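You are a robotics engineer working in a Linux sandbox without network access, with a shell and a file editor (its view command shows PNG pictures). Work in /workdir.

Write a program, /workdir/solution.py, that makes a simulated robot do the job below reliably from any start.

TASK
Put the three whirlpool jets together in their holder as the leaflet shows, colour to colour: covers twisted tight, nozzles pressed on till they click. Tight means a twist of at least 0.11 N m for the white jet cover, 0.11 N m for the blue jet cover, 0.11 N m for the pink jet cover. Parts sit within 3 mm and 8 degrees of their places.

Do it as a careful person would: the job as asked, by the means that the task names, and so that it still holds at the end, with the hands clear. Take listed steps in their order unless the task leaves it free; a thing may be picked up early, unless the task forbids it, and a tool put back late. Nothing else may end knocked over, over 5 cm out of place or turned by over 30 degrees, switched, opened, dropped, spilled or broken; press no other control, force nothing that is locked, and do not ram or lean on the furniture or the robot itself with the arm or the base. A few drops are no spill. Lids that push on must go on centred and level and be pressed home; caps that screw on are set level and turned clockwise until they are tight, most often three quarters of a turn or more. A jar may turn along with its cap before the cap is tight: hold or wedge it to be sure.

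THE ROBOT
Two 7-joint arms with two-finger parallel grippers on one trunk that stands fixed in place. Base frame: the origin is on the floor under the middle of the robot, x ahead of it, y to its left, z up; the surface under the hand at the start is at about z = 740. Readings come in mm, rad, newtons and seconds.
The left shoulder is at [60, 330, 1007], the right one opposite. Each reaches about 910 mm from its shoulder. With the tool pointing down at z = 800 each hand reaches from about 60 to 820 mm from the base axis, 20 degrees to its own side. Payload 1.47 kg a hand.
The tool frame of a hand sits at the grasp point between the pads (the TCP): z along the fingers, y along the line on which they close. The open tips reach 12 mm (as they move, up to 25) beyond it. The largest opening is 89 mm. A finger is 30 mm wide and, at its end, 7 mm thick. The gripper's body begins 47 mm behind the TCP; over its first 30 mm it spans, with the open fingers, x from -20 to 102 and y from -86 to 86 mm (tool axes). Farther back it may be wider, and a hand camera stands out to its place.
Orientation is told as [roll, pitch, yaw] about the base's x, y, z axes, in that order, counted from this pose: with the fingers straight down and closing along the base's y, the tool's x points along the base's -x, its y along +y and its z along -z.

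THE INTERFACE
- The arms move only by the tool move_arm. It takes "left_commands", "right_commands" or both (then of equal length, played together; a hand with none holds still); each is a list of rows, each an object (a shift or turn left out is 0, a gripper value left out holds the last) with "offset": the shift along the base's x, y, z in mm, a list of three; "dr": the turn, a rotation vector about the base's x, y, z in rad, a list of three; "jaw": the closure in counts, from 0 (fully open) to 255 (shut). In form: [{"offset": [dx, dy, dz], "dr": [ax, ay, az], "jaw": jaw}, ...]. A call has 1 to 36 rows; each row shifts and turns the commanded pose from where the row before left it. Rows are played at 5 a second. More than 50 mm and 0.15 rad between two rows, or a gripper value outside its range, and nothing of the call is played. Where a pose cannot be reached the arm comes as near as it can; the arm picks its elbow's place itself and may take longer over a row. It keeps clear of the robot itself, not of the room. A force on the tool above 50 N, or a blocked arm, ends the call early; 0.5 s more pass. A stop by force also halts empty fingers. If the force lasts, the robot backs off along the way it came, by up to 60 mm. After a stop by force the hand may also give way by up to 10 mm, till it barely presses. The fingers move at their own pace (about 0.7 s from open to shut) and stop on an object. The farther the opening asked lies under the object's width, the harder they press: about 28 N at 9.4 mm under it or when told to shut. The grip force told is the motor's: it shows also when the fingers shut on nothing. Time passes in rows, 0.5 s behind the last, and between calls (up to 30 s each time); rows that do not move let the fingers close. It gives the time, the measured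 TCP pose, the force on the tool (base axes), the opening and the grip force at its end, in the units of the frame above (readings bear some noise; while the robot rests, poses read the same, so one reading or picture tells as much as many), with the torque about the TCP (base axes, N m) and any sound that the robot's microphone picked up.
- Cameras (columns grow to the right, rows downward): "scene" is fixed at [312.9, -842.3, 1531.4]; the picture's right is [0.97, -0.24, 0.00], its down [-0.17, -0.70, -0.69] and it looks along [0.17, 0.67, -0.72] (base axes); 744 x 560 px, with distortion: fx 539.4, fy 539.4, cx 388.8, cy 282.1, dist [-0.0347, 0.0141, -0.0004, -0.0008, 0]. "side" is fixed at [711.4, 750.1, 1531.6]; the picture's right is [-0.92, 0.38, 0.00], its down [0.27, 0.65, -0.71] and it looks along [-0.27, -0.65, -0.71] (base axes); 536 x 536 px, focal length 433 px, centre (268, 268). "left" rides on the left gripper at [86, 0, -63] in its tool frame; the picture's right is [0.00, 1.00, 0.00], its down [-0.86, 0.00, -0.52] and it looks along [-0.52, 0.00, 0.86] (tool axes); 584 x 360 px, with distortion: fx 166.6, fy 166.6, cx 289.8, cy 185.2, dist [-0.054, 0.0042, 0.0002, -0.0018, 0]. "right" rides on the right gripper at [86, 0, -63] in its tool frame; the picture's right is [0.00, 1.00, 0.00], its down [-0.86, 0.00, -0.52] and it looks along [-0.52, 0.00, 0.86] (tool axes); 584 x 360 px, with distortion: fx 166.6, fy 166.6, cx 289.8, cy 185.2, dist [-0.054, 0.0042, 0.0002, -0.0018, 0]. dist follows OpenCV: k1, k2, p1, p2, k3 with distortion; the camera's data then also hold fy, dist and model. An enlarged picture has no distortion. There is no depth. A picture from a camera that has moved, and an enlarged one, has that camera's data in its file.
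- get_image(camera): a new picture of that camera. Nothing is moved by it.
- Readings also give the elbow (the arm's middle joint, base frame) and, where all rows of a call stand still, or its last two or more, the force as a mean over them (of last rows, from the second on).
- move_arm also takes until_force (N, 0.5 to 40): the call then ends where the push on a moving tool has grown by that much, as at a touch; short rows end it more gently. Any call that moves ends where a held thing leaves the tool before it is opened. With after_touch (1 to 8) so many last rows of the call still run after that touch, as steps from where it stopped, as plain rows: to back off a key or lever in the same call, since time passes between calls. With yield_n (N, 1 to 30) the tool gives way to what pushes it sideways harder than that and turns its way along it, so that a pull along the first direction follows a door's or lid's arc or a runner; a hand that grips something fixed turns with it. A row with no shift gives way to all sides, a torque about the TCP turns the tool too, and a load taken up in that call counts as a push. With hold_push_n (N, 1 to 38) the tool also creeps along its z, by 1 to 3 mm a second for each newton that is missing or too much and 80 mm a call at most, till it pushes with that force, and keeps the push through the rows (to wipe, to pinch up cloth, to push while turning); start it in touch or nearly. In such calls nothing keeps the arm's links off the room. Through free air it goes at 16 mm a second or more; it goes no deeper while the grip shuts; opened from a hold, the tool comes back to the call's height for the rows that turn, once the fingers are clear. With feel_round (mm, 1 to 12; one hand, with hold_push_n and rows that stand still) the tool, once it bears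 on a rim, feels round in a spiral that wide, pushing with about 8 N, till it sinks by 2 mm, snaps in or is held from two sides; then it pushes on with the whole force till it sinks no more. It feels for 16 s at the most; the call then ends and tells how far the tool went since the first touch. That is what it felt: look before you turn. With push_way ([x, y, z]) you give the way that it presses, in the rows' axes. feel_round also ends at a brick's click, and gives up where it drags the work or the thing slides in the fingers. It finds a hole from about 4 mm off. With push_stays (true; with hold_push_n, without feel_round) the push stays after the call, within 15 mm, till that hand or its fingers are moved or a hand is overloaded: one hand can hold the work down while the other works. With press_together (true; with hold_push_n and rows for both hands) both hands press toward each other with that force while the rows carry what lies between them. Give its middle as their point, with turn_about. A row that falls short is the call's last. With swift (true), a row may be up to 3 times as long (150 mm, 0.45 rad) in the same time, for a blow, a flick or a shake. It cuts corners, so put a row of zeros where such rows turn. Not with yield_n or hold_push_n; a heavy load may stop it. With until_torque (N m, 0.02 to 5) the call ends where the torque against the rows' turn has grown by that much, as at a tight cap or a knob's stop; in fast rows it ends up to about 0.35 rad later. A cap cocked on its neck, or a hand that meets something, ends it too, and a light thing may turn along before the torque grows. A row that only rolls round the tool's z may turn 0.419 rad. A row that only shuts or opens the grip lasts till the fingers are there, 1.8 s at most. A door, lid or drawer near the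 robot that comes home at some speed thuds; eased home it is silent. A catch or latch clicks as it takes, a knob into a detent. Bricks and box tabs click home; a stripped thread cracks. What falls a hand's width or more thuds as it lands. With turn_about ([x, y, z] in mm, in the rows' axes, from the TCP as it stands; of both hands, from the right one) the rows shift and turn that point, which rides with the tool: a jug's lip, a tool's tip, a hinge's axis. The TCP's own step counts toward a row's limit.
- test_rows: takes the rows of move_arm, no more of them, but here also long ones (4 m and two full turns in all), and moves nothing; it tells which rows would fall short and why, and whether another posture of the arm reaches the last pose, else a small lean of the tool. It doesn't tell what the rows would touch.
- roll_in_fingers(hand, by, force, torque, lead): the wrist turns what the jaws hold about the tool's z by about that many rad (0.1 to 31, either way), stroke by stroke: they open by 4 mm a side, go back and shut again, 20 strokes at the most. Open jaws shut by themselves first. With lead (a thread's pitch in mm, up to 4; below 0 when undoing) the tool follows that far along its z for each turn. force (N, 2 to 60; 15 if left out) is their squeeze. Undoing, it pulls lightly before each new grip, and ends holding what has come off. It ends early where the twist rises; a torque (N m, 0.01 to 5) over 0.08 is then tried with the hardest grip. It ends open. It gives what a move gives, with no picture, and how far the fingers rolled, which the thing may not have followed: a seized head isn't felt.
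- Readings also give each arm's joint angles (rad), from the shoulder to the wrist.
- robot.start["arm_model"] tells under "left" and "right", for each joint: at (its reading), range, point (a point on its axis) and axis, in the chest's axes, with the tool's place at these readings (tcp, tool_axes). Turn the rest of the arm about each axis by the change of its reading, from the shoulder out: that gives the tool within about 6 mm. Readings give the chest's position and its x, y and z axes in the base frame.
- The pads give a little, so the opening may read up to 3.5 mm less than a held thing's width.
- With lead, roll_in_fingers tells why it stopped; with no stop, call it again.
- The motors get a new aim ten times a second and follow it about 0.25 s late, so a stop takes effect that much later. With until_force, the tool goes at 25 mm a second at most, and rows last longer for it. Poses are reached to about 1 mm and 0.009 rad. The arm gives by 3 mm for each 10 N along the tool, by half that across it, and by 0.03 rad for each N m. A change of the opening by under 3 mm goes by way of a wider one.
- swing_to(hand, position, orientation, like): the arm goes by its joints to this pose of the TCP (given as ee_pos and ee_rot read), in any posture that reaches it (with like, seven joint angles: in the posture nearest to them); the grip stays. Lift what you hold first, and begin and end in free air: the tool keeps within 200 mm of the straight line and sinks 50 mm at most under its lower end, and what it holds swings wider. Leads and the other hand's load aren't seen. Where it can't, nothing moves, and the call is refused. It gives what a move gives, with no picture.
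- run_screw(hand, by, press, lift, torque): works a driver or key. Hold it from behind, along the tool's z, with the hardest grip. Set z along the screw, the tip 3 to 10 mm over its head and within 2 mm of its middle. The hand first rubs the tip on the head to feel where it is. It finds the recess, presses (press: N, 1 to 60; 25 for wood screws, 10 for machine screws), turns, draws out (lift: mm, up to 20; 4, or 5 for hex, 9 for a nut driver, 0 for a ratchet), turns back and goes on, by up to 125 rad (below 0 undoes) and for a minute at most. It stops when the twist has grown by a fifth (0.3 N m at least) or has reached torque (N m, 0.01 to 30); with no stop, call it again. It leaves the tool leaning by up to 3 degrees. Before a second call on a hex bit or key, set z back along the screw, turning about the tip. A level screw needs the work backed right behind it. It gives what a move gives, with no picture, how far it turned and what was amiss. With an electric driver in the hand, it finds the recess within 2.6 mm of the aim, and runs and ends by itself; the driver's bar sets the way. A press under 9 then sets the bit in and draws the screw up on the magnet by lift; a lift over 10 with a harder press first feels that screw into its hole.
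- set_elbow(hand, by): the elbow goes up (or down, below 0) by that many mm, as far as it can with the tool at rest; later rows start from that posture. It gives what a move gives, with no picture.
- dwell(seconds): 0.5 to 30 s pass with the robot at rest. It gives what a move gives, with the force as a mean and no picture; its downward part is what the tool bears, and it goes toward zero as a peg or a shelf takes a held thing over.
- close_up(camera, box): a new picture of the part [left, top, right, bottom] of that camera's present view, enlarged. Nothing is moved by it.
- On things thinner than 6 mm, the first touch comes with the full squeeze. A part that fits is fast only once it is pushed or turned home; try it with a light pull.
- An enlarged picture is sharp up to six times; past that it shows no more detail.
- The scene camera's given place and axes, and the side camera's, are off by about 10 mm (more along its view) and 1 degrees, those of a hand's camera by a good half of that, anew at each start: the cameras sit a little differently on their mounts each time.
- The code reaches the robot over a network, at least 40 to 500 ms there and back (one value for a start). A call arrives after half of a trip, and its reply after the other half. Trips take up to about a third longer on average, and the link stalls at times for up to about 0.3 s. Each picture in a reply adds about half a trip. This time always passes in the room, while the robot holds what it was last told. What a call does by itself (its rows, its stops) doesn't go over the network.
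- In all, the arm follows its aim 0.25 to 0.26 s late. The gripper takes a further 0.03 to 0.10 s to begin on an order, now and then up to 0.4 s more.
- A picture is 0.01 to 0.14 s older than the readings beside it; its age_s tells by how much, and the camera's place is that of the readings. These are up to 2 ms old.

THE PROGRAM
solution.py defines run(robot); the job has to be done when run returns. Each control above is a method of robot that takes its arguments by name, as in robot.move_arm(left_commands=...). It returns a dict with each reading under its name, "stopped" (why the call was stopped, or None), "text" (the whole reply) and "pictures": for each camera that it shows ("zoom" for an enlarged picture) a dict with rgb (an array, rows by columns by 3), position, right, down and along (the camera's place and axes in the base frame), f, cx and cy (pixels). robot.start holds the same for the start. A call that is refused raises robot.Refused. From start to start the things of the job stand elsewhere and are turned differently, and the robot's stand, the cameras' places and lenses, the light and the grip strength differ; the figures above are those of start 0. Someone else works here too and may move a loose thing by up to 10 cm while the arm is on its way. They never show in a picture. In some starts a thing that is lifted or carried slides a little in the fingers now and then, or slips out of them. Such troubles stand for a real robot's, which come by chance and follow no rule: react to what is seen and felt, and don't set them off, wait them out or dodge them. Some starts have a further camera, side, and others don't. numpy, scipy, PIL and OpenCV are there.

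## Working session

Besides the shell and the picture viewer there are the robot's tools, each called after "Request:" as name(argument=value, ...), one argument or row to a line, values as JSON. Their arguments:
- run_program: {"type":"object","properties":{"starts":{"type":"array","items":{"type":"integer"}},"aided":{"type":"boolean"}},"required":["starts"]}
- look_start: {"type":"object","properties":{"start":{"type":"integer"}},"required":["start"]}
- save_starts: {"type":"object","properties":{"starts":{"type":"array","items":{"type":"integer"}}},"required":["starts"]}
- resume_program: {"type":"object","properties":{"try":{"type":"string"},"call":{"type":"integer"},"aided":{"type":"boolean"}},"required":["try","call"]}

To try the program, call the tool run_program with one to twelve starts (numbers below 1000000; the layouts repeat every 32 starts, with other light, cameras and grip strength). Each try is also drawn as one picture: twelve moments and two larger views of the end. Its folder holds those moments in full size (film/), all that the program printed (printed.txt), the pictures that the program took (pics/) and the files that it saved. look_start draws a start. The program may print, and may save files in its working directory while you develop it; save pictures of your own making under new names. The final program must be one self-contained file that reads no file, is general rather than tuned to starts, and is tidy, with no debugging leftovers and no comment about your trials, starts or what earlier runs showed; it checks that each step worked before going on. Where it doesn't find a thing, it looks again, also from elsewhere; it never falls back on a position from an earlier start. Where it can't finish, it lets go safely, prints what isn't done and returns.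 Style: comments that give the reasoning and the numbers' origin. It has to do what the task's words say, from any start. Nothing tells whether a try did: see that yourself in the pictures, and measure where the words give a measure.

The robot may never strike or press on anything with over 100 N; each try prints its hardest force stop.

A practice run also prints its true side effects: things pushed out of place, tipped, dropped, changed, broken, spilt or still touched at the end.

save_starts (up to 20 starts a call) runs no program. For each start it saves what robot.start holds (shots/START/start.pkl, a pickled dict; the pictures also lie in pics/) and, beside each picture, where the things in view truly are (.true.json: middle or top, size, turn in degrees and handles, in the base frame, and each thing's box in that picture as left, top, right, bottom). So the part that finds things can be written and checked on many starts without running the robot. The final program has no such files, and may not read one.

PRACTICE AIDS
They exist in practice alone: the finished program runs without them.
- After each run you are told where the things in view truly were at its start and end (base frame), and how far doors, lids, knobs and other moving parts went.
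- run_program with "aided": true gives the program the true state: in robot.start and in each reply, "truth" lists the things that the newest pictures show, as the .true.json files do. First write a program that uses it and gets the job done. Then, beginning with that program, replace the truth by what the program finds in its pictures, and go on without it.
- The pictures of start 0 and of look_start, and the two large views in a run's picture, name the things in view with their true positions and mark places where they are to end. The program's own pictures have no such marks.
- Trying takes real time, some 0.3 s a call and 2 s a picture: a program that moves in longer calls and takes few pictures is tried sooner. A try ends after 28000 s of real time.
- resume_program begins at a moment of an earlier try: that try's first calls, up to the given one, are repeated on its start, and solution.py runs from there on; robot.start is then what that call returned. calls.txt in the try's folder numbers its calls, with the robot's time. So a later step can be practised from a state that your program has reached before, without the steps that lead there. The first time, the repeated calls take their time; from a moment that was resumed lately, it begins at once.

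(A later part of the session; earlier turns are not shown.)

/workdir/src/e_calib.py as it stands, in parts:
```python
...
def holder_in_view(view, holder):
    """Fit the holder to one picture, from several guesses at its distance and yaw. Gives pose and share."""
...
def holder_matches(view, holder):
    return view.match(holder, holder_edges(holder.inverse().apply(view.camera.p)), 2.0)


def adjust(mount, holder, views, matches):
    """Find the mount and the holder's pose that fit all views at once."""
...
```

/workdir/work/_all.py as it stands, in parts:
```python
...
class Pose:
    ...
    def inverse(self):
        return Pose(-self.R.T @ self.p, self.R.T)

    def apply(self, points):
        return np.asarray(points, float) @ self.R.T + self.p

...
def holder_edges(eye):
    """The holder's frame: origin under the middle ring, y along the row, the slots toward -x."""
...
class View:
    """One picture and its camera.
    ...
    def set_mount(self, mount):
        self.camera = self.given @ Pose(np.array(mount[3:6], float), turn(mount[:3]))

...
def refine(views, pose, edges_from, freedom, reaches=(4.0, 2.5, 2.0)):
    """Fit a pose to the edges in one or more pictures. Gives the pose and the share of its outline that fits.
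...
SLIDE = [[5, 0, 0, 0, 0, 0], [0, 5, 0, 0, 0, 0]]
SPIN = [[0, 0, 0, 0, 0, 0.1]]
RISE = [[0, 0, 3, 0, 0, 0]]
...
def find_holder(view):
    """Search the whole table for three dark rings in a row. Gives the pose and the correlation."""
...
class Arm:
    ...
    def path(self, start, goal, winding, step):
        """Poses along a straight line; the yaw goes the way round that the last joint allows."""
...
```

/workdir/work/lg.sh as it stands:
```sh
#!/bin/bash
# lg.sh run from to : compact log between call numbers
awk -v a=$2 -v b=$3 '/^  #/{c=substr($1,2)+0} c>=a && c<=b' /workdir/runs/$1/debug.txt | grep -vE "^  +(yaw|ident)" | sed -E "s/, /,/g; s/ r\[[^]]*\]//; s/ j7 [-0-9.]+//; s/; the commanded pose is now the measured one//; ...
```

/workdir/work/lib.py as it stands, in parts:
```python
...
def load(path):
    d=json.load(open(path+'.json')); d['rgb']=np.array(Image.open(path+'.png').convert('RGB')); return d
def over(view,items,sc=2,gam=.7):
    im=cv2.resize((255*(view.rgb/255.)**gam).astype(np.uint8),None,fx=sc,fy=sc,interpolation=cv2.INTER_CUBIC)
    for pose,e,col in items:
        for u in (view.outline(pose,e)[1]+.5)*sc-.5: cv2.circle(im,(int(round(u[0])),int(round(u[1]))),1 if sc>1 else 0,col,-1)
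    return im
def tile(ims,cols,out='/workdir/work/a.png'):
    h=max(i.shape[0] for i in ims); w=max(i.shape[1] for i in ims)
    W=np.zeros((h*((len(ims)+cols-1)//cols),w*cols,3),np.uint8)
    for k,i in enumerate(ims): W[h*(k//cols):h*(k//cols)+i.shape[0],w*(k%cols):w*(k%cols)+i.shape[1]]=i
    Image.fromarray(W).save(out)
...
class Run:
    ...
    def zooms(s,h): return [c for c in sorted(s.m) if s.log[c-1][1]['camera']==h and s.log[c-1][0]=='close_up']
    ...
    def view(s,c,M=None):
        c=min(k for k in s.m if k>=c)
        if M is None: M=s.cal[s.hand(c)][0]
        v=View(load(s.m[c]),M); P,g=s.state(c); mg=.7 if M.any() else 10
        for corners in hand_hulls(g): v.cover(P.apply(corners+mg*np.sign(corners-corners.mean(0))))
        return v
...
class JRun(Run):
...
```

```bash
cd /workdir/work; grep -h "^CAL" ../runs/025_*/debug.txt | cut -c1-130; cat > t40.py <<'EOF'
import sys; sys.path.insert(0,'/workdir/work')
from lib import *
R=JRun('025_start79'); h='left'
holder=max((find_holder(View(load(R.dir+'/pics/000_'+x))) for x in('left','right')),key=lambda x:x[1])[0]; print(holder.p,holder.yaw,R.cal[h][0])
mount,views,matches=np.zeros(6),[],[]; ims=[]
for c in R.zooms(h)[:7]:
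    v=R.view(c,np.zeros(6)); v.set_mount(mount); seen,share=holder_in_view(v,holder)
    ims.append(cv2.resize(over(v,[(seen,holder_edges(seen.inverse().apply(v.camera.p)),(0,255,0))],2),None,fx=.3,fy=.3,interpolation=cv2.INTER_AREA))
    if share>.7:
        views.append(v); matches.append(holder_matches(v,seen)); mount,holder=adjust(mount,holder,views,matches)
    print(c,round(share,2),(mount*[1e3,1e3,1e3,1,1,1]).round(1),holder.p.round(1),round(holder.yaw,3))
tile(ims,4)
EOF
python3 t40.py
```

```text
CAL [0.99, 1.0, 0.95, 0.99, 0.91, 0.96, 0.97] [-0.66, 0.04, -1.5] [-3.76, 0.75, -1.75] [600.79, -50.11, 740.14] -0.001
CAL [0.98, 0.97, 1.0, 0.98, 1.0, 0.96, 0.95] [1.95, -1.73, -7.35] [-4.19, 3.41, -12.64] [599.53, -50.43, 739.49] -0.001
CAL [0.97, 0.95, 0.98, 0.99, 0.96, 0.92, 0.89] [-9.59, -6.13, -4.96] [-5.57, 0.72, 5.61] [550.28, 48.88, 740.02] -0.001
CAL [0.98, 0.97, 0.98, 0.98, 0.98, 0.94, 0.96] [-0.34, 11.63, 3.04] [2.17, 4.06, -14.77] [549.57, 50.09, 739.01] -0.001
CAL [0.99, 0.95, 0.98, 0.95, 1.0, 0.88, 0.94] [-0.89, 7.51, 0.2] [-4.26, -2.1, -1.51] [600.23, 49.31, 740.34] 0.0
CAL [0.99, 0.94, 0.97, 0.97, 1.0, 0.91, 0.94] [-1.11, 0.9, 3.8] [-1.17, -7.45, 13.18] [601.23, 50.2, 738.68] -0.0
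CAL [0.96, 0.97, 0.97, 0.98, 0.98, 0.98, 0.97] [-7.0, 0.14, 0.69] [-2.55, 1.14, -5.17] [549.87, -101.01, 740.14] -0.001
CAL [0.97, 0.93, 0.97, 0.93, 1.0, 0.87, 0.95] [2.66, -4.68, -1.16] [2.28, -0.13, -5.65] [550.55, -99.8, 739.27] 0.001
CAL [0.92, 0.99, 0.7, 0.94, 0.89, 0.91, 0.51] [7.82, 2.65, -1.75] [0.41, 3.1, -7.06] [549.5, 99.59, 741.62] -0.003
CAL [0.98, 0.99, 0.93, 0.98, 0.99, 0.98, 0.98] [0.63, 2.92, -4.44] [0.44, 1.06, -6.44] [549.56, 99.85, 740.59] 0.0
CAL [0.94, 0.94, 0.99, 0.92, 0.99, 0.9, 0.99] [-20.88, 3.85, -9.02] [-2.75, -0.06, 0.94] [550.66, 99.66, 739.38] 0.001
[547. 102. 740.] 0.0 [ 6.27896794e-04  2.91670619e-03 -4.44392249e-03  4.39279847e-01
  1.05558614e+00 -6.43655250e+00]
6 0.98 [-3.6  0.  -0.   0.   2.  -3.3] [553.5  98.8 739.8] -0.005
8 1.0 [  1.2   6.1 -10.1  -0.1   2.5  -4.5] [552.9 100.  739.8] 0.006
10 1.0 [ 8.3  1.6 -1.8  0.   3.2 -4.5] [550.8  99.2 739.8] -0.003
12 0.99 [ 7.8  1.3 -1.9  0.1  3.2 -4.5] [550.8  99.2 739.8] -0.003
14 0.99 [ 7.5  1.4 -1.9  0.3  2.1 -5.2] [549.7  99.3 739.8] -0.003
16 0.95 [ 7.7  1.7 -1.8  0.6  2.1 -5.3] [549.5  99.6 739.7] -0.003
18 0.97 [ 7.7  3.  -2.1  0.4  2.9 -6.6] [549.5  99.7 741.1] -0.002
```

View /workdir/work/a.png

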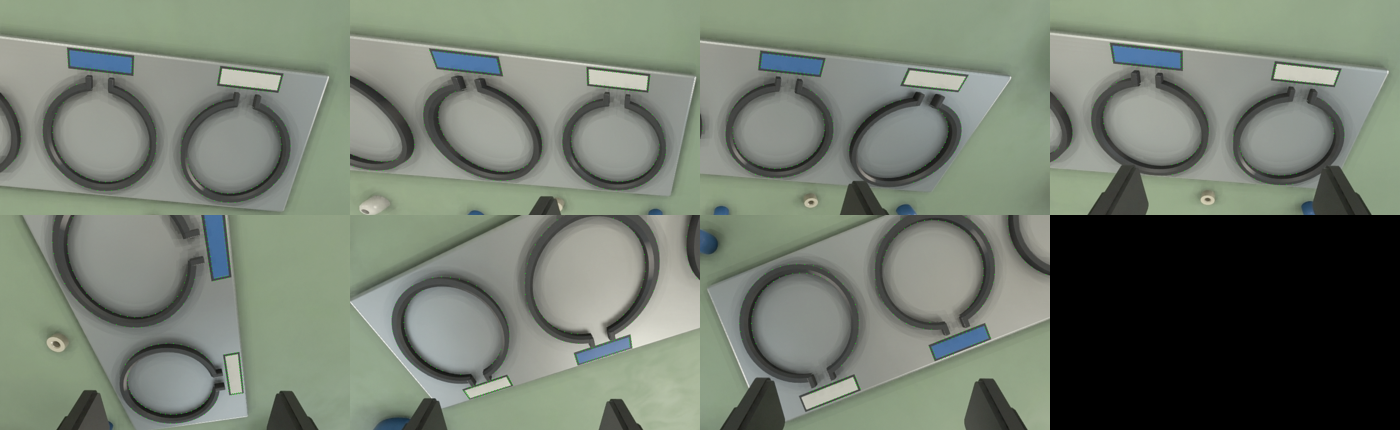

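```bash
cd /workdir/work; cat >> t40.py <<'EOF'
def sh(views,H): return [round(refine([x],H,holder_edges,[[.001,0,0,0,0,0]],(2.,))[1],2) for x in views]
m,H=R.cal[h]
for v in views: v.set_mount(m)
print('good solution',sh(views,H))
for v in views:
    p,s=refine([v],H,holder_edges,SLIDE+SPIN+RISE); print('   ',round(s,2),(p.p-H.p).round(2),round(p.yaw-H.yaw,4))
for it in range(3):
    m,H=adjust(m,H,views,matches); print((m*[1e3,1e3,1e3,1,1,1]).round(1),H.p.round(1),round(H.yaw,4),sh(views,H))
m,H=mount,holder
for it in range(4):
    m,H=adjust(m,H,views,matches); print('cont',(m*[1e3,1e3,1e3,1,1,1]).round(1),H.p.round(1),round(H.yaw,4),sh(views,H))
print([ (R.log[c-1][2].get('text','')[:0], json.load(open(R.m[c]+'.json')).get('age_s')) for c in R.zooms(h)[:7]])
EOF
python3 t40.py | tail -16; bash lg.sh 025_start79 1 19 120 | grep -v pic
```

```text
good solution [0.32, 0.95, 0.79, 0.9, 0.85, 0.95, 0.44]
    0.98 [ 0.66 -0.4   0.86] 0.0
    1.0 [ 0.21 -0.23  0.02] -0.0001
    0.99 [-0.37  0.41  0.39] 0.0002
    0.99 [-0.28 -0.23  0.53] -0.0011
    0.99 [-0.06 -0.37 -0.21] 0.0012
    0.95 [ 0.23 -0.07 -0.04] 0.0012
    0.97 [ 0.41  1.08 -0.16] 0.0007
[ 7.7  3.  -2.1  0.4  2.9 -6.6] [549.5  99.7 741.1] -0.0023 [0.91, 0.99, 0.71, 0.95, 0.86, 0.91, 0.47]
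[ 7.7  3.  -2.1  0.4  2.9 -6.6] [549.5  99.7 741.1] -0.0023 [0.91, 0.99, 0.71, 0.95, 0.86, 0.91, 0.47]
[ 7.7  3.  -2.1  0.4  2.9 -6.6] [549.5  99.7 741.1] -0.0023 [0.91, 0.99, 0.71, 0.95, 0.86, 0.91, 0.47]
cont [ 7.7  3.  -2.1  0.4  2.9 -6.6] [549.5  99.7 741.1] -0.0023 [0.91, 0.99, 0.71, 0.95, 0.86, 0.91, 0.47]
cont [ 7.7  3.  -2.1  0.4  2.9 -6.6] [549.5  99.7 741.1] -0.0023 [0.91, 0.99, 0.71, 0.95, 0.86, 0.91, 0.47]
cont [ 7.7  3.  -2.1  0.4  2.9 -6.6] [549.5  99.7 741.1] -0.0023 [0.91, 0.99, 0.71, 0.95, 0.86, 0.91, 0.47]
cont [ 7.7  3.  -2.1  0.4  2.9 -6.6] [549.5  99.7 741.1] -0.0023 [0.91, 0.99, 0.71, 0.95, 0.86, 0.91, 0.47]
[('', 0.101), ('', 0.1), ('', 0.1), ('', 0.103), ('', 0.093), ('', 0.101), ('', 0.094)]
  #1 t3 r n11  p[340.2,-429.8,960.1] F[0.24,-0.45,-0.09] M0.01 gap 89.0/0 
  #2 t4 r n2  p[340.3,-429.6,960.1] F[-0.06,0.06,0.07] M0.0 gap 89.0/0 
  #3 t6 r n0 {'hand': 'right','position': [340.0,-430.0,960.0],'orientation': [0.0,0.0,-0.8],'like': [-0.343340646665063
  #4 t7 r n3  p[340.3,-429.8,960.1] F[-0.02,0.02,0.31] M0.0 gap 89.0/0 
  #5 t8 l n5  p[528.3,165.2,959.1] F[-0.6,-0.3,-0.6] M-0.04 gap 88.7/0 
  #7 t10 l n5  p[527.5,253.5,869.8] F[-0.4,0.1,-0.2] M0.01 gap 88.7/0 
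  #9 t12 l n6  p[527.4,74.5,870.1] F[0.1,-0.2,-0.6] M-0.04 gap 88.7/0 
  #11 t14 l n4  p[517.7,168.3,850.4] F[-0.7,-0.4,-0.4] M0.03 gap 88.7/0 
  #13 t17 l n10  p[518.0,168.1,850.2] F[-0.6,0.3,0.2] M-0.01 gap 88.7/0 
  #15 t20 l n12  p[517.8,168.7,850.0] F[-0.2,-0.1,-0.6] M0.03 gap 88.7/0 
  #17 t23 l n5  p[489.5,178.3,860.0] F[0.1,-0.4,-1.0] M0.0 gap 88.7/0 
CAL [0.92,0.99,0.7,0.94,0.89,0.91,0.51] [7.82,2.65,-1.75] [0.41,3.1,-7.06] [549.5,99.59,741.62] -0.003
  #19 t24 l n2  p[489.8,178.3,860.2] F[-0.1,0.04,-0.03] M0.01 gap 88.7/0 
```

```bash
cd /workdir; ls; ls work | head -100; cat work/build.sh; wc -l src/*
```

```text
pics
runs
shots
solution.py
src
start0
work
_all.py
_res.py
a.png
ana.py
b.png
base.py
build.sh
cal1.py
calL.npy
calR.npy
dbg.py
dots.pkl
drops.py
ed.py
fallen.pkl
lg.sh
lib.py
lint.py
lugs.pkl
m0.png
m1.py
m10.py
m11.py
m12.png
m12.py
m13.py
m2.py
m3.py
m4.png
m4.py
m5.py
m6.py
m7.py
m8.png
m8.py
m9.py
meas.py
meas2.py
meas3.py
meas4.py
mkres.py
mont.py
nog.pkl
pc.py
src_014
src_017
src_018
src_020
src_022
t1.py
t10.py
t11.py
t12.py
t13.py
t14.py
t15.py
t16.py
t17.py
t18.py
t19.py
t2.py
t20.py
t21.py
t22.py
t23.py
t24.py
t25.py
t26.py
t27.py
t28.py
t29.py
t3.py
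t30.py
t31.py
t32.py
t33.py
t34.py
t35.py
t36.py
t37.py
t38.py
t39.py
t4.py
t40.py
t5.py
t6.py
t7.py
t8.py
t9.py
#!/bin/bash
# build.sh [main.py] : dev build; no argument: final build
cd /workdir
if [ -n "$1" ]; then cat src/[a-y]_*.py work/dbg.py "work/$1" > solution.py; else cat src/[a-y]_*.py | grep -v '#DBG' > solution.py; fi
python3 -c "import ast;ast.parse(open('solution.py').read())" && wc -l solution.py
    97 src/a_head.py
   208 src/b_shapes.py
   202 src/c_view.py
   243 src/d_arm.py
    78 src/e_calib.py
    62 src/f_table.py
   224 src/g_parts.py
    78 src/g_parts_fallen.py
   288 src/h_plan.py
   290 src/i_job.py
   400 src/j_job.py
  2170 total
```

```bash
cd /workdir; cat src/a_head.py src/d_arm.py src/e_calib.py
```

```text
"""Assemble three whirlpool jets in their holder, in the order of the leaflet.

Lengths are in mm, angles in rad, forces in N, all in the robot's base frame unless said otherwise.
"""
from dataclasses import dataclass, field
from functools import cached_property, lru_cache
from itertools import product

import cv2
import numpy as np
from scipy import ndimage
from scipy.optimize import least_squares
from scipy.spatial.transform import Rotation

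UP = np.array([0.0, 0.0, 1.0])
TABLE = 740.0


# ----------------------------------------------------------------------------------------------
# Geometry
# ----------------------------------------------------------------------------------------------

def turn(vector):
    return Rotation.from_rotvec(vector).as_matrix()


def about_z(angle):
    return turn([0.0, 0.0, angle])


def rotvec(matrix):
    return Rotation.from_matrix(matrix).as_rotvec()


def wrap(angle, period=2 * np.pi):
    return (angle + period / 2) % period - period / 2


def heading(vector):
    return float(np.arctan2(vector[1], vector[0]))


def level(angle, length=1.0):
    """The horizontal vector of that heading."""
    return length * np.array([np.cos(angle), np.sin(angle), 0.0])


def at_height(point, z):
    return np.array([point[0], point[1], z], float)


def apart(a, b):
    """Horizontal distance."""
    return float(np.hypot(a[0] - b[0], a[1] - b[1]))


def box_corners(x, y, z):
    return np.array([[a, b, c] for a in x for b in y for c in z], float)


def plan_grid(x_range, y_range, z, spacing):
    """Points of a horizontal grid, indexed [x, y]."""
    x, y = np.meshgrid(np.arange(*x_range, spacing), np.arange(*y_range, spacing), indexing='ij')
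    return np.dstack([x, y, np.full(x.shape, float(z))])


@dataclass
class Pose:
    """A frame: its origin p and its axes as the columns of R."""
    p: np.ndarray
    R: np.ndarray = field(default_factory=lambda: np.eye(3))

    def __matmul__(self, other):
        return Pose(self.p + self.R @ other.p, self.R @ other.R)

    def inverse(self):
        return Pose(-self.R.T @ self.p, self.R.T)

    def apply(self, points):
        return np.asarray(points, float) @ self.R.T + self.p

    def shifted(self, offset):
        return Pose(self.p + offset, self.R)

    @property
    def yaw(self):
        return heading(self.R[:, 0])

    @property
    def tilt(self):
        return float(np.arccos(np.clip(self.R[2, 2], -1, 1)))


def angle_between(a, b):
    return float(np.linalg.norm(rotvec(a.R @ b.R.T)))


# ----------------------------------------------------------------------------------------------
# An arm with its gripper and camera
# ----------------------------------------------------------------------------------------------

FULL_GAP = 89.0
FINGER_HALF = 15.0
# Shoulder to wrist. The arm folds to 125 and stretches to 630; some of that is kept so that it can be steered.
WRIST_REACH = (140.0, 618.0)
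# Leaning farther one way brings the wrist down among the parts, the other way the camera.
LEAN_RANGE = (-0.9, 0.33)
# How far a hand may go past the middle without meeting the other arm at rest.
OTHER_SIDE = 200.0
# Lengths of a row, played at 5 a second, and its turn, which has to stay under 0.15.
FAST, CARRY = 40.0, 25.0
ROW_TURN = 0.14


class Trouble(Exception):
    """A step did not work."""


class GiveUp(Exception):
    """The job can't be finished."""


def tool_axes(yaw, lean=0.0):
    """Fingers down, turned by yaw; lean > 0 tips them away from the camera's side."""
    return about_z(yaw) @ turn([0.0, -lean, 0.0]) @ np.diag([-1.0, 1.0, -1.0])


def yaw_and_tipping(axes):
    """A tool's axes as a yaw and the level rotation vector that then tips it from the vertical."""
    across = np.cross(-UP, axes[:, 2])
    size = np.linalg.norm(across)
    tipping = across * np.arctan2(size, -axes[2, 2]) / max(size, 1e-9)
    return heading(turn(-tipping) @ axes[:, 1]) - np.pi / 2, tipping


def tip_depth(gap):
    """How far the tips reach beyond the TCP: they swing on 55 mm links (fitted to table touches)."""
    return 25.3 - 55.0 + np.sqrt(55.0 ** 2 - (gap / 2 - 8.5) ** 2)


def hand_hulls(gap):
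    """The body and each finger's plate, rib and links as the corners of convex bodies, in the tool's axes."""
    tip, face = tip_depth(gap), gap / 2
    hulls = [box_corners((-38, 30), (-56, 56), (-75, -47))]
    for side in (1, -1):
        hulls.append(box_corners((-15, 15), (side * face, side * (face + 7)), (tip - 40, tip)))
        hulls.append(box_corners((-8, 8), (side * face, side * (face + 14)), (tip - 45, tip - 8)))
        hulls.append(np.vstack([box_corners((-17, 17), (side * face, side * (face + 21)), (tip - 36,)),
                                box_corners((-19, 19), (side * 5, side * (face / 2 + 64)), (-47,))]))
    return hulls


class Arm:
    def __init__(self, link, name):
        self.link, self.name = link, name
        self.side = 1 if name == 'left' else -1
        model = link.robot.start['arm_model'][name]
        self.shoulder = np.array(link.robot.start['chest position']) + model['point'][1]
        self.lens = View(link.robot.start['pictures'][name])
        self.camera_in_tool = self.pose.inverse() @ self.lens.given
        self.mount = np.zeros(6)
        # The part in the fingers, with its pose in the tool's frame, and the gap that holds it.
        self.load, self.width = None, 0.0
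        # Each arm errs by about 1 mm and each camera has its own cast, so each keeps its own measures.
        self.holder = self.table_hue = self.label_hues = None
        self.aim = self.pose

    def reading(self, key):
        return self.link.reply[f'{self.name}_{key}']

    @property
    def pose(self):
        return Pose(np.array(self.reading('ee_pos'), float),
                    Rotation.from_euler('xyz', self.reading('ee_rot')).as_matrix() @ tool_axes(0.0))

    @property
    def gap(self):
        return float(self.reading('finger_gap'))

    def bearing(self, point):
        return heading(point - self.shoulder)

    def wound(self, pose):
        """About how far the last joint is wound from its near end, 0 to 2 pi, in this pose."""
        return (self.side * (yaw_and_tipping(pose.R)[0] - self.bearing(pose.p))) % (2 * np.pi)

    @property
    def winding(self):
        return self.reading('joint angles')[6] + np.pi

    def stretch(self, pose):
        """From the shoulder to the wrist, which lies 247 behind the TCP and 76 toward the shoulder."""
        z = pose.R[:, 2]
        outward = level(self.bearing(pose.p))
        outward -= (outward @ z) * z
        return float(np.linalg.norm(pose.p - 247.0 * z - 76.0 * outward / np.linalg.norm(outward) - self.shoulder))

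    def reaches(self, pose):
        # The wrist bends far only with the fingers pointing away from the shoulder.
        outward, sideways, _ = pose.R[:, 2] @ about_z(self.bearing(pose.p))
        return (-0.35 < outward < np.sin(0.01 - LEAN_RANGE[0]) and abs(sideways) < 0.52
                and self.side * pose.p[1] > -OTHER_SIDE and 0.15 < self.wound(pose) < 6.0
                and WRIST_REACH[0] < self.stretch(pose) < WRIST_REACH[1])

    def path(self, start, goal, winding, step):
        """Poses along a straight line; the yaw goes the way round that the last joint allows."""
        (yaw, tipping), (end_yaw, end_tipping) = yaw_and_tipping(start.R), yaw_and_tipping(goal.R)
        sweep = self.side * (self.wound(goal) - winding) + wrap(self.bearing(goal.p) - self.bearing(start.p))
        sweep += wrap(end_yaw - yaw - sweep)
        count = int(np.ceil(max(np.linalg.norm(goal.p - start.p) / step,
                                (abs(sweep) + np.linalg.norm(end_tipping - tipping)) / ROW_TURN, 0.5)))
        return [Pose(start.p + s * (goal.p - start.p),
                     turn(tipping + s * (end_tipping - tipping)) @ tool_axes(yaw + s * sweep))
                for s in np.linspace(0, 1, count + 1)]

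    def play(self, rows, **options):
        """Play rows, 36 to a call. Gives the reason of a stop, or None."""
        for first in range(0, len(rows), 36):
            stopped = self.link.call('move_arm', **{f'{self.name}_commands': rows[first:first + 36]},
                                     **options)['stopped']
            if stopped:
                return stopped
        return None

    def move(self, *goals, step=FAST, gap=None, **options):
        """Go through the goals in straight lines; step is one row's length, or a list of one a goal.

        Gives the reason of a stop, or None.
        """
        poses, winding = [self.aim], self.winding
        for goal, length in zip(goals, np.broadcast_to(step, len(goals))):
            poses += self.path(poses[-1], goal, winding, length)[1:]
            winding = self.wound(goal)
        rows = [{'offset': (b.p - a.p).tolist(), 'dr': rotvec(b.R @ a.R.T).tolist()} for a, b in zip(poses, poses[1:])]
        rows.append({'offset': [0.0, 0.0, 0.0]})
        if gap is not None:
            rows[0]['jaw'] = jaw_counts(gap)
        stopped = self.play(rows, **options)
        # Rows count from the commanded pose, which isn't told, so it is reckoned along. The readings
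        # can't stand in for it: a fast move lands up to 4 mm off, and slow rows take that back.
        self.aim = goals[-1] if not stopped and self.is_at(goals[-1]) else self.pose
        return stopped

    def go(self, *goals, **options):
        """A move through free air, which has to arrive."""
        stopped = self.move(*goals, **options)
        if not stopped and not self.is_at(goals[-1]):
            stopped = self.move(goals[-1], step=10.0)
        if stopped or not self.is_at(goals[-1]):
            raise Trouble(f'the {self.name} hand did not get through: {stopped or "it fell short"}')

    def is_at(self, goal):
        return np.linalg.norm(self.pose.p - goal.p) < 8 and angle_between(self.pose, goal) < 0.05

    def settle(self, within=0.6):
        """Bring the fingertips to where they are aimed. Each landing scatters, so only most of a miss is corrected."""
        for _ in range(3):
            miss = self.aim.apply([0, 0, 25.0]) - self.pose.apply([0, 0, 25.0])
            twist = rotvec(self.aim.R @ self.pose.R.T)
            if np.linalg.norm(miss * [1, 1, 0.6]) < within and np.linalg.norm(twist) < 0.015:
                return
            shift = miss - np.cross(twist, 25.0 * self.aim.R[:, 2])
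            self.play(2 * [{'offset': (0.4 * shift).tolist(), 'dr': (0.4 * twist).tolist()}] + [{'offset': [0, 0, 0]}])

    def lower(self, z, force, step=1.5):
        """Straight down to that height of the TCP, or to a touch. Tells whether it touched."""
        goal = Pose(at_height(self.aim.p, z), self.aim.R)
        stopped = self.move(goal, step=step, until_force=force)
        if stopped:
            self.aim = Pose(at_height(goal.p, self.pose.p[2]), goal.R)
        return bool(stopped)

    @property
    def swivel(self):
        """The third joint reads zero when the elbow is in the upright plane through shoulder and wrist."""
        return abs(self.reading('joint angles')[2])

    def raise_elbow(self):
        """Swing into the posture with the elbow in that plane. The tool strays meanwhile, so it needs free air."""
        like = [-self.side * self.bearing(self.aim.p), 0.0, 0.0, 2.0, 0.0, 1.2, self.wound(self.aim) - np.pi]
        angles = Rotation.from_matrix(self.aim.R @ tool_axes(0.0).T).as_euler('xyz')
        self.link.call('swing_to', hand=self.name, position=self.aim.p.tolist(), orientation=angles.tolist(), like=like)
        if not self.is_at(self.aim):
            self.aim = self.pose

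    def set_gap(self, gap):
        self.play([{'jaw': jaw_counts(gap)}])

    def with_hand(self, picture, with_load):
        view = View(picture, self.mount)
        for corners in hand_hulls(self.gap):
            # Widened by 0.7 for the blur, or by 10 as long as the camera's place isn't known.
            margin = 0.7 if self.mount.any() else 10.0
            view.cover(self.pose.apply(corners + margin * np.sign(corners - corners.mean(0))))
        if self.load and not with_load:
            view.cover((self.pose @ self.load.pose).apply(self.load.shape.hull(3.0)))
        return view

    def look(self):
        """The hand camera's whole picture."""
        return self.with_hand(self.link.call('get_image', camera=self.name)['pictures'][self.name], False)

    def zoom(self, centre, radius, with_load=False):
        """An enlarged picture that holds the ball of that radius round the centre, as far as it is in view."""
        whole = self.lens
        whole.given = self.pose @ self.camera_in_tool
        whole.set_mount(self.mount)
        sight = (centre - whole.camera.p) / np.linalg.norm(centre - whole.camera.p)
        across = np.linalg.svd(sight[None])[2][1:]
        size = np.array(whole.rgb.shape[1::-1], float)
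        pixels = np.clip(whole.project(centre + arc(radius, 0, count=12)[:, :2] @ across), 0, size)
        # Past six times, an enlarged picture shows no more detail.
        half = size / 2 * np.clip(np.max(np.ptp(pixels, axis=0) / size), 1 / 6, 1)
        middle = np.clip((pixels.min(0) + pixels.max(0)) / 2, half, size - half)
        box = [int(round(v)) for v in np.append(middle - half, middle + half)]
        return self.with_hand(self.link.call('close_up', camera=self.name, box=box)['pictures']['zoom'], with_load)


def jaw_counts(gap):
    return int(round(np.clip(255 * (1 - gap / FULL_GAP), 0, 255)))


class Link:
    """The robot, its latest readings and what it has heard."""

    def __init__(self, robot):
        self.robot, self.reply, self.heard = robot, robot.start, ''
        self.arms = [Arm(self, 'left'), Arm(self, 'right')]

    def call(self, name, **arguments):
        try:
            reply = getattr(self.robot, name)(**arguments)
        except self.robot.Refused as refusal:
            raise Trouble(f'{name} was refused: {refusal}') from refusal
        self.heard += str(reply.get('heard') or '')
        if 'left_ee_pos' in reply:
            self.reply = reply
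        return reply


# ----------------------------------------------------------------------------------------------
# The hand cameras sit several mm and half a degree off their given places, which is more than
# the parts' play. The holder, seen from several sides, tells by how much.
# ----------------------------------------------------------------------------------------------

def holder_in_view(view, holder):
    """Fit the holder to one picture, from several guesses at its distance and yaw. Gives pose and share."""
    fits = []
    for yaw, nearer in product((0.0, 0.04, -0.04), (0.0, 9.0, -9.0)):
        guess = Pose(holder.p - nearer * view.camera.R[:, 2], about_z(yaw) @ holder.R)
        seen = slide_onto_edges(view, guess, holder_edges, 25.0, PLATE_TOP)
        seen, _ = refine([view], seen, holder_edges, SLIDE + SPIN + [[0, 0, 10, 0, 0, 0]], (8.0, 5.0, 3.0))
        fits.append(refine([view], seen, holder_edges, SLIDE + SPIN + RISE + ROCK))
        if fits[-1][1] > 0.85:
            break
    return max(fits, key=lambda fit: fit[1])


def holder_matches(view, holder):
    return view.match(holder, holder_edges(holder.inverse().apply(view.camera.p)), 2.0)


def adjust(mount, holder, views, matches):
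    """Find the mount and the holder's pose that fit all views at once."""
    def placed(x):
        return Pose(x[6:9], about_z(x[9]))

    def misfit(x):
        errors = []
        for view, pairs in zip(views, matches):
            view.set_mount(x[:6])
            errors.append(view.misfit(placed(x), pairs))
        errors = np.concatenate(errors)
        # Errors beyond half a pixel count less. What the task says of the mount, and of the table's
        # height, keeps the fits sane while there are few views.
        return np.concatenate([errors / (1 + (2 * errors) ** 2) ** 0.25, x[:3] / 0.01, x[3:6] / 5.0, [x[8] - TABLE]])

    x = least_squares(misfit, np.concatenate([mount, holder.p, [holder.yaw]]), x_scale='jac', max_nfev=40).x
    misfit(x)
    return x[:6], placed(x)


def calibration_views(arm, holder, offset):
    """Pictures of the two rings on the arm's own side.

    Turning the hand tells the camera's sideways error, leaning it the error in height, a change of
    distance its error in direction, and a step aside its roll. Rows: winding, lean, height, set-back, step.
    """
    target = holder.apply([-20.0, 0.0, 0.0]) + [0.0, arm.side * (RING_PITCH / 2 + offset), 0.0]
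    bearing = arm.bearing(target)
    for wound, lean, height, back, aside in ((0.45, 0.0, 220, 0, 0), (0.45, 0.0, 130, 0, 90), (0.45, 0.0, 130, 0, -90),
                                             (0.45, 0.0, 110, 10, 0), (1.7, 0.0, 110, 10, 0), (3.1, 0.0, 110, 10, 0),
                                             (3.1, -0.5, 120, 40, 0)):
        arm.go(Pose(target - level(bearing, back) + [0.0, arm.side * aside, height + offset],
                    tool_axes(bearing + arm.side * wound, lean)), gap=FULL_GAP)
        yield arm.zoom(target, 95.0)


def calibrate(holder, pictures):
    """Gives the camera's mount and the holder's pose, or raises Trouble if the pictures disagree."""
    mount, views, matches = np.zeros(6), [], []
    for view in pictures:
        view.set_mount(mount)
        seen, share = holder_in_view(view, holder)
        if share > 0.7:
            views.append(view)
            matches.append(holder_matches(view, seen))
            mount, holder = adjust(mount, holder, views, matches)
    if len(views) >= 6:
        matches = [holder_matches(view, holder) for view in views]
        mount, holder = adjust(mount, holder, views, matches)
        shares = [np.sum(np.abs(view.misfit(holder, pairs)) < 1.0) / pairs[3] for view, pairs in zip(views, matches)]
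        dbg('CAL', np.array(shares), mount[:3] * 1000, mount[3:], holder.p, holder.yaw)  #DBG
        if min(shares) > 0.6 and np.abs(mount[:3]).max() < 0.05 and np.abs(mount[3:]).max() < 20:
            return mount, holder
    raise Trouble('the pictures of the holder do not agree')
```

```bash
cd /workdir; cat src/i_job.py
```

```text
# ----------------------------------------------------------------------------------------------
# The hands: moving about, looking, taking hold and letting go
# ----------------------------------------------------------------------------------------------

# A touch: well above the force readings' noise of 1 N, and gentle on the parts.
TOUCH = 8.0
# The last look at a part is taken with the fingertips this high, just over the highest parts.
HOVER = 42.0
# Empty fingers close to under 1 mm; the thinnest thing that is held, the pin, is 5 thick.
EMPTY = 2.5


def upright(pose, z):
    return Pose(at_height(pose.p, z), about_z(pose.yaw))


class Hands:
    def __init__(self, robot):
        self.link = Link(robot)
        self.arms = self.link.arms
        self.table = Table()
        self.arm = self.arms[0]     # the arm at work; the other one rests

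    def safe_height(self, start, goal, gap=None):
        """The TCP's height that leaves 8 mm over everything within 12 mm of the hand and its load on this way."""
        arm = self.arm
        points = hand_points(round(arm.gap if gap is None else gap))
        if arm.load:
            # A load may slide down in the fingers, so it gets 5 more.
            points = np.vstack([points, arm.load.pose.apply(arm.load.shape.hull()) + [0.0, 0.0, 5.0]])
        heights = self.table.heights(12.0)
        flat = arm.path(*(Pose(at_height(end.p, 0.0), end.R) for end in (start, goal)), arm.wound(start), 12.0)
        return min(8.0 - min(clearance(heights, pose, points) for pose in flat), TABLE + 260.0)

    def clear_of_things(self, pose, gap):
        """The pose, raised as far as need be."""
        return Pose(at_height(pose.p, max(pose.p[2], self.safe_height(pose, pose, gap))), pose.R)

    def cross(self, goal, gap=None):
        """Up, across and down to a pose. A load is kept low, so that it has no long fall if it slips out."""
        arm = self.arm
        z = self.safe_height(arm.aim, goal, gap)
        raised, over = (Pose(at_height(end.p, max(end.p[2], z)), end.R) for end in (arm.aim, goal))
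        pace = CARRY if arm.load else FAST
        if raised.p[2] > arm.aim.p[2] + 1:
            arm.go(raised, step=pace / 2)
        arm.go(over, goal, step=(pace, pace / 2), gap=gap)
        self.check_hold()

    def mend_posture(self):
        """Bring the elbow back up. Tells whether the hand was moved for that.

        The elbow drifts sideways as the hand turns. From 0.7 rad on, the shoulder can flip over as
        the hand moves in or out, and then runs into its stop.
        """
        arm = self.arm
        if arm.swivel > 1.3:
            open_air = np.array([450.0, arm.side * 280.0, TABLE + 240.0])
            self.cross(Pose(open_air, tool_axes(arm.bearing(open_air) + arm.side * np.clip(arm.winding, 1.0, 5.0))))
        elif arm.swivel > 0.6 and not arm.load:
            # In the swing the tool may sink by 50 and stray as far, and as it tips a finger dips by 15 more.
            z = 65.0 - clearance(self.table.heights(50.0), Pose(at_height(arm.aim.p, 0.0), arm.aim.R),
                                 hand_points(FULL_GAP))
            raised = Pose(at_height(arm.aim.p, max(arm.aim.p[2], z)), arm.aim.R)
            if not arm.reaches(raised):
                return False
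            arm.go(raised)
        else:
            return False
        arm.raise_elbow()
        return True

    def travel(self, goal, gap=None):
        self.mend_posture()
        self.cross(goal, gap)
        if self.mend_posture():
            self.cross(goal)

    def rest(self, arm):
        """Beside its shoulder and 220 over the table a hand is out of the other one's way."""
        pose = Pose(np.array([340.0, arm.side * 430.0, TABLE + 220.0]), tool_axes(arm.side * 0.8))
        if not arm.is_at(pose):
            self.arm = arm
            self.travel(pose, FULL_GAP)

    def use(self, arm):
        for other in self.arms:
            if other is not arm:
                self.rest(other)
        self.arm = arm

    def hover(self, point, lean=0.0):
        """Bring the open hand to a point, or as near to it as the arm gets, with the camera looking outward."""
        arm = self.arm
        point = np.array([point[0], arm.side * max(arm.side * point[1], 10.0 - OTHER_SIDE), point[2]])
        pose = Pose(point, tool_axes(arm.bearing(point) + arm.side * 0.35, lean))
        for _ in range(60):
            if arm.reaches(pose):
                return self.travel(self.clear_of_things(pose, FULL_GAP), FULL_GAP)
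            pose = pose.shifted(level(arm.bearing(point), -10.0 if arm.stretch(pose) > 400 else 10.0))
        raise Trouble(f'the {arm.name} hand cannot get over the place')

    def scan_from(self, point, lean=0.0):
        self.hover(point, lean)
        self.table.scan(self.arm)

    def survey(self, arm, shift=0.0):
        """Scan the arm's half of the table. A picture reaches from 160 before the hand to 290 past it."""
        self.use(arm)
        for x, y, lean in ((540, 140, 0.0), (370, 140, 0.0), (370, 420, 0.0), (540, 420, 0.0),
                           (720, 420, 0.25), (700, 140, 0.25)):
            self.scan_from(np.array([x + shift, arm.holder.p[1] + arm.side * (y + shift), TABLE + 205.0]), lean)

    def see(self, part, reach):
        """A new look at a part of known place. Gives it as seen, or None if it isn't within reach of there."""
        shape = part.shape
        view = self.arm.zoom(part.middle, 1.2 * shape.radius + reach + 3)
        for other in self.table.placed:
            if other.shape is NOZZLE and apart(other.middle, part.middle) > 10:
                view.cover(other.pose.apply(NOZZLE.hull(1.0)))
        pose, share = locate(view, shape, part.pose, reach)
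        dbg('SEE', shape.name, share, 'moved', pose.p - part.pose.p, 'yaw', np.degrees(wrap(pose.yaw - part.pose.yaw, shape.period or 7)), 'ring', part.ring, ring_of([view], Part(shape, pose), self.arm.label_hues))  #DBG
        if share < FITS:
            return None
        return Part(shape, pose, ring_of([view], Part(shape, pose), self.arm.label_hues), share > FITS_WELL)

    def look_round(self, centre, radius):
        """Enlarged pictures of a place from three sides."""
        self.use(min(self.arms, key=lambda arm: apart(arm.shoulder, centre) - 100.0 * (arm is self.arm)))
        views = []
        # The camera rides 86 behind the hand, so these places put it round the centre, 165 higher.
        for ahead, aside in ((-10.0, 0.0), (55.0, 55.0), (55.0, -55.0)):
            self.hover(centre + about_z(self.arm.bearing(centre)) @ [ahead, aside, 100.0])
            views.append(self.arm.zoom(centre, radius))
        return views

    def hunt(self, shape, centre, reach):
        """Look for parts of this shape that lie in any way within reach of a place, and note them."""
        centre, found = at_height(centre, TABLE + 15.0), []
        views = self.look_round(centre, reach + shape.radius + 5.0)
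        for _ in range(3):
            pose, share = find_fallen(views, shape, centre, reach, self.table)
            dbg('HUNT', shape.name, centre, reach, share)  #DBG
            if share < FITS:
                break
            part = Part(shape, pose, ring_of(views, Part(shape, pose), self.arm.label_hues), fallen=True)
            if share < FITS_WELL:
                self.table.doubtful.append((share, part))
                break
            self.table.add(part)
            found.append(part)
        return found

    def close_on(self, grasp):
        """Come down round a part and close on it. Gives its pose in the tool's frame just before."""
        arm, part, shape = grasp.arm, grasp.part, grasp.part.shape
        arm.go(Pose(at_height(grasp.pose.p - grasp.slide, arm.aim.p[2]), grasp.pose.R), step=5.0, gap=grasp.gap)
        if grasp.gap < shape.grip + PLAY:
            arm.settle()
        touched = arm.lower(grasp.pose.p[2] + 9.0, TOUCH, step=4.5)
        if not touched:
            arm.settle(1.0)
            touched = arm.lower(grasp.pose.p[2], TOUCH)
        if touched and arm.pose.p[2] > grasp.pose.p[2] + 2.0:
            raise Trouble(f'the fingers met something on their way down to the {shape.name}')
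        if touched:
            arm.move(arm.aim.shifted(1.5 * UP))
        if grasp.slide.any():
            arm.move(arm.aim.shifted(grasp.slide), step=1.0, until_force=TOUCH / 2)
        held = arm.pose.inverse() @ part.pose
        arm.set_gap(0.0)
        dbg('HELD', held.p, 'gap', arm.gap)  #DBG
        if not is_about(arm.gap, np.clip(arm.gap, least_width(part, grasp.pose), shape.grip)):
            if part.fallen and arm.gap < EMPTY:
                self.table.phantoms.append(part)
            raise Trouble(f'the fingers closed to {arm.gap:.0f} mm, which is not the {shape.name}')
        return held

    def grip(self, grasp):
        """Take hold of a loose part and lift it off."""
        arm, part, shape = grasp.arm, grasp.part, grasp.part.shape
        self.table.forget(part)
        held = self.close_on(grasp)
        # Closing brings the part to the middle between the fingers.
        middle = Part(shape, held).middle if part.fallen else held.p
        arm.load, arm.width = Part(shape, held.shifted([0.0, -middle[1], 0.0]), part.ring, fallen=part.fallen), arm.gap
        self.loosen()
        arm.go(arm.aim.shifted(9.0 * UP - grasp.slide / 3), step=3.0)

    def push_out(self, part):
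        """Push a part out from between two jets. Shut, the fingers are 27 thick; the covers leave 29."""
        x, y, _ = self.arm.holder.inverse().apply(part.middle)
        for arm, yaw in product(sorted(self.arms, key=lambda other: other is not self.arm), (0.0, np.pi)):
            # From 32 before the narrowest place, till the part is 50 past it, with the tips 3 over the plate.
            start, end = (arm.holder @ Pose(np.array([np.copysign(1.0, x) * along, np.copysign(RING_PITCH / 2, y),
                                                      PLATE_TOP + 3.0 + tip_depth(0.0)]), tool_axes(yaw))
                          for along in (-32.0, 25.0))
            if arm.reaches(start) and arm.reaches(end) and abs(arm.wound(start) - arm.wound(end)) < 1:
                break
        else:
            return
        self.use(arm)
        over = self.clear_of_things(start, 0.0)
        self.travel(over, 0.0)
        arm.go(over, step=5.0)
        arm.settle()
        self.table.forget(part)
        if not arm.lower(start.p[2], TOUCH, step=3.0):
            arm.settle()
            arm.move(end, step=3.0, until_force=1.5 * TOUCH)
            arm.move(start, step=5.0, until_force=1.5 * TOUCH)
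        arm.go(Pose(at_height(arm.aim.p, over.p[2]), over.R), step=5.0)

    def check_hold(self):
        arm = self.arm
        if arm.load and not is_about(arm.gap, arm.width):
            raise Trouble(f'the {arm.load.shape.name} has slipped (the gap is now {arm.gap:.0f} mm)')

    def measure_load(self):
        """See how the part sits in the fingers. One that has slid or rocked far has to be gripped anew."""
        arm, shape = self.arm, self.arm.load.shape
        self.check_hold()
        guess = arm.pose @ arm.load.pose
        view = arm.zoom(Part(shape, guess).middle, 1.2 * shape.radius + 14, with_load=True)
        pose, share = locate_held(view, arm.pose, shape, guess)
        if share < FITS:
            raise Trouble(f'the {shape.name} is not seen in the fingers as it should be')
        arm.load.pose = arm.pose.inverse() @ pose
        slid = arm.load.pose.inverse().apply(tip_depth(shape.grip) * UP)[2] - shape.tips
        dbg('SLID', slid, np.pi - arm.load.pose.tilt)  #DBG
        if slid > 4.0 or arm.load.pose.tilt < np.pi - 0.15:
            raise Trouble(f'the {shape.name} has shifted in the fingers')

    def loosen(self):
        """A cover that has been down on a housing catches its thread and would lift it. Turning it back frees it."""
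        arm = self.arm
        pose = arm.pose @ arm.load.pose
        # The cover may hang lower than it was last seen.
        if arm.load.shape is COVER and any(part.shape is HOUSING and apart(part.middle, pose.p) < 6.0
                                           and pose.p[2] - part.pose.p[2] < RIM_TOP + 12.0
                                           for part in self.table.placed):
            arm.play([{'dr': [0, 0, COVER_BACK / 5]}] * 5, turn_about=((pose.p - arm.pose.p) * [1, 1, 0]).tolist())
            arm.aim = arm.pose
            dbg('LOOSENED')  #DBG

    def let_go(self, rise):
        """Open a little, so that the fingers touch nothing else, and lift them straight off the part."""
        arm = self.arm
        arm.set_gap(arm.gap + 10.0)
        arm.load = None
        arm.go(arm.aim.shifted(12.0 * UP), arm.aim.shifted(rise * UP), step=(4.0, 10.0))

    def put_down(self, seat):
        """Set the load on the table, as upright as the hand can lean. Tells whether its place is then known."""
        arm, load = self.arm, self.arm.load
        tool = resting_place(self.table, self.arms, arm, seat)
        dbg('REST', (tool @ load.pose).p, 'lean/tilt/fall', righting(load.shape, load.pose)[0], (tool @ load.pose).tilt, righting(load.shape, load.pose)[2])  #DBG
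        self.travel(tool.shifted((25.0 if load.fallen else 14.0) * UP))
        arm.lower(tool.p[2] - 4.0, TOUCH / 2)
        self.check_hold()
        pose = arm.pose @ load.pose
        dbg('SET', pose.p, arm.pose.p[2] - tool.p[2])  #DBG
        if arm.pose.p[2] > tool.p[2] + 6.0 and not load.fallen:
            self.table.bare &= ~cells_within(pose.apply(load.shape.hull()))
            raise Trouble(f'the {load.shape.name} touched before it was down on the table')
        self.let_go(HOVER - load.shape.tips)
        if pose.tilt < 0.15:
            self.table.add(Part(load.shape, upright(pose, arm.holder.p[2]), load.ring))
        return pose.tilt < 0.15

    def back_off(self):
        """After a step that failed: find out whether the hand still holds its part, and lift it clear."""
        arm = self.arm
        if arm.load:
            arm.set_gap(0.0)
            arm.load.fallen, arm.width = True, arm.gap
            if arm.gap < EMPTY:
                arm.load = None
        if arm.load:
            self.loosen()
        else:
            arm.set_gap(arm.gap + 10.0)
        arm.move(arm.aim.shifted(10.0 * UP), arm.aim.shifted(45.0 * UP), step=(3.0, 10.0))


def is_about(gap, width):
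    """The pads give, so the gap may read up to 3.5 less than a part's width."""
    return -3.5 < gap - width < 2.5
```

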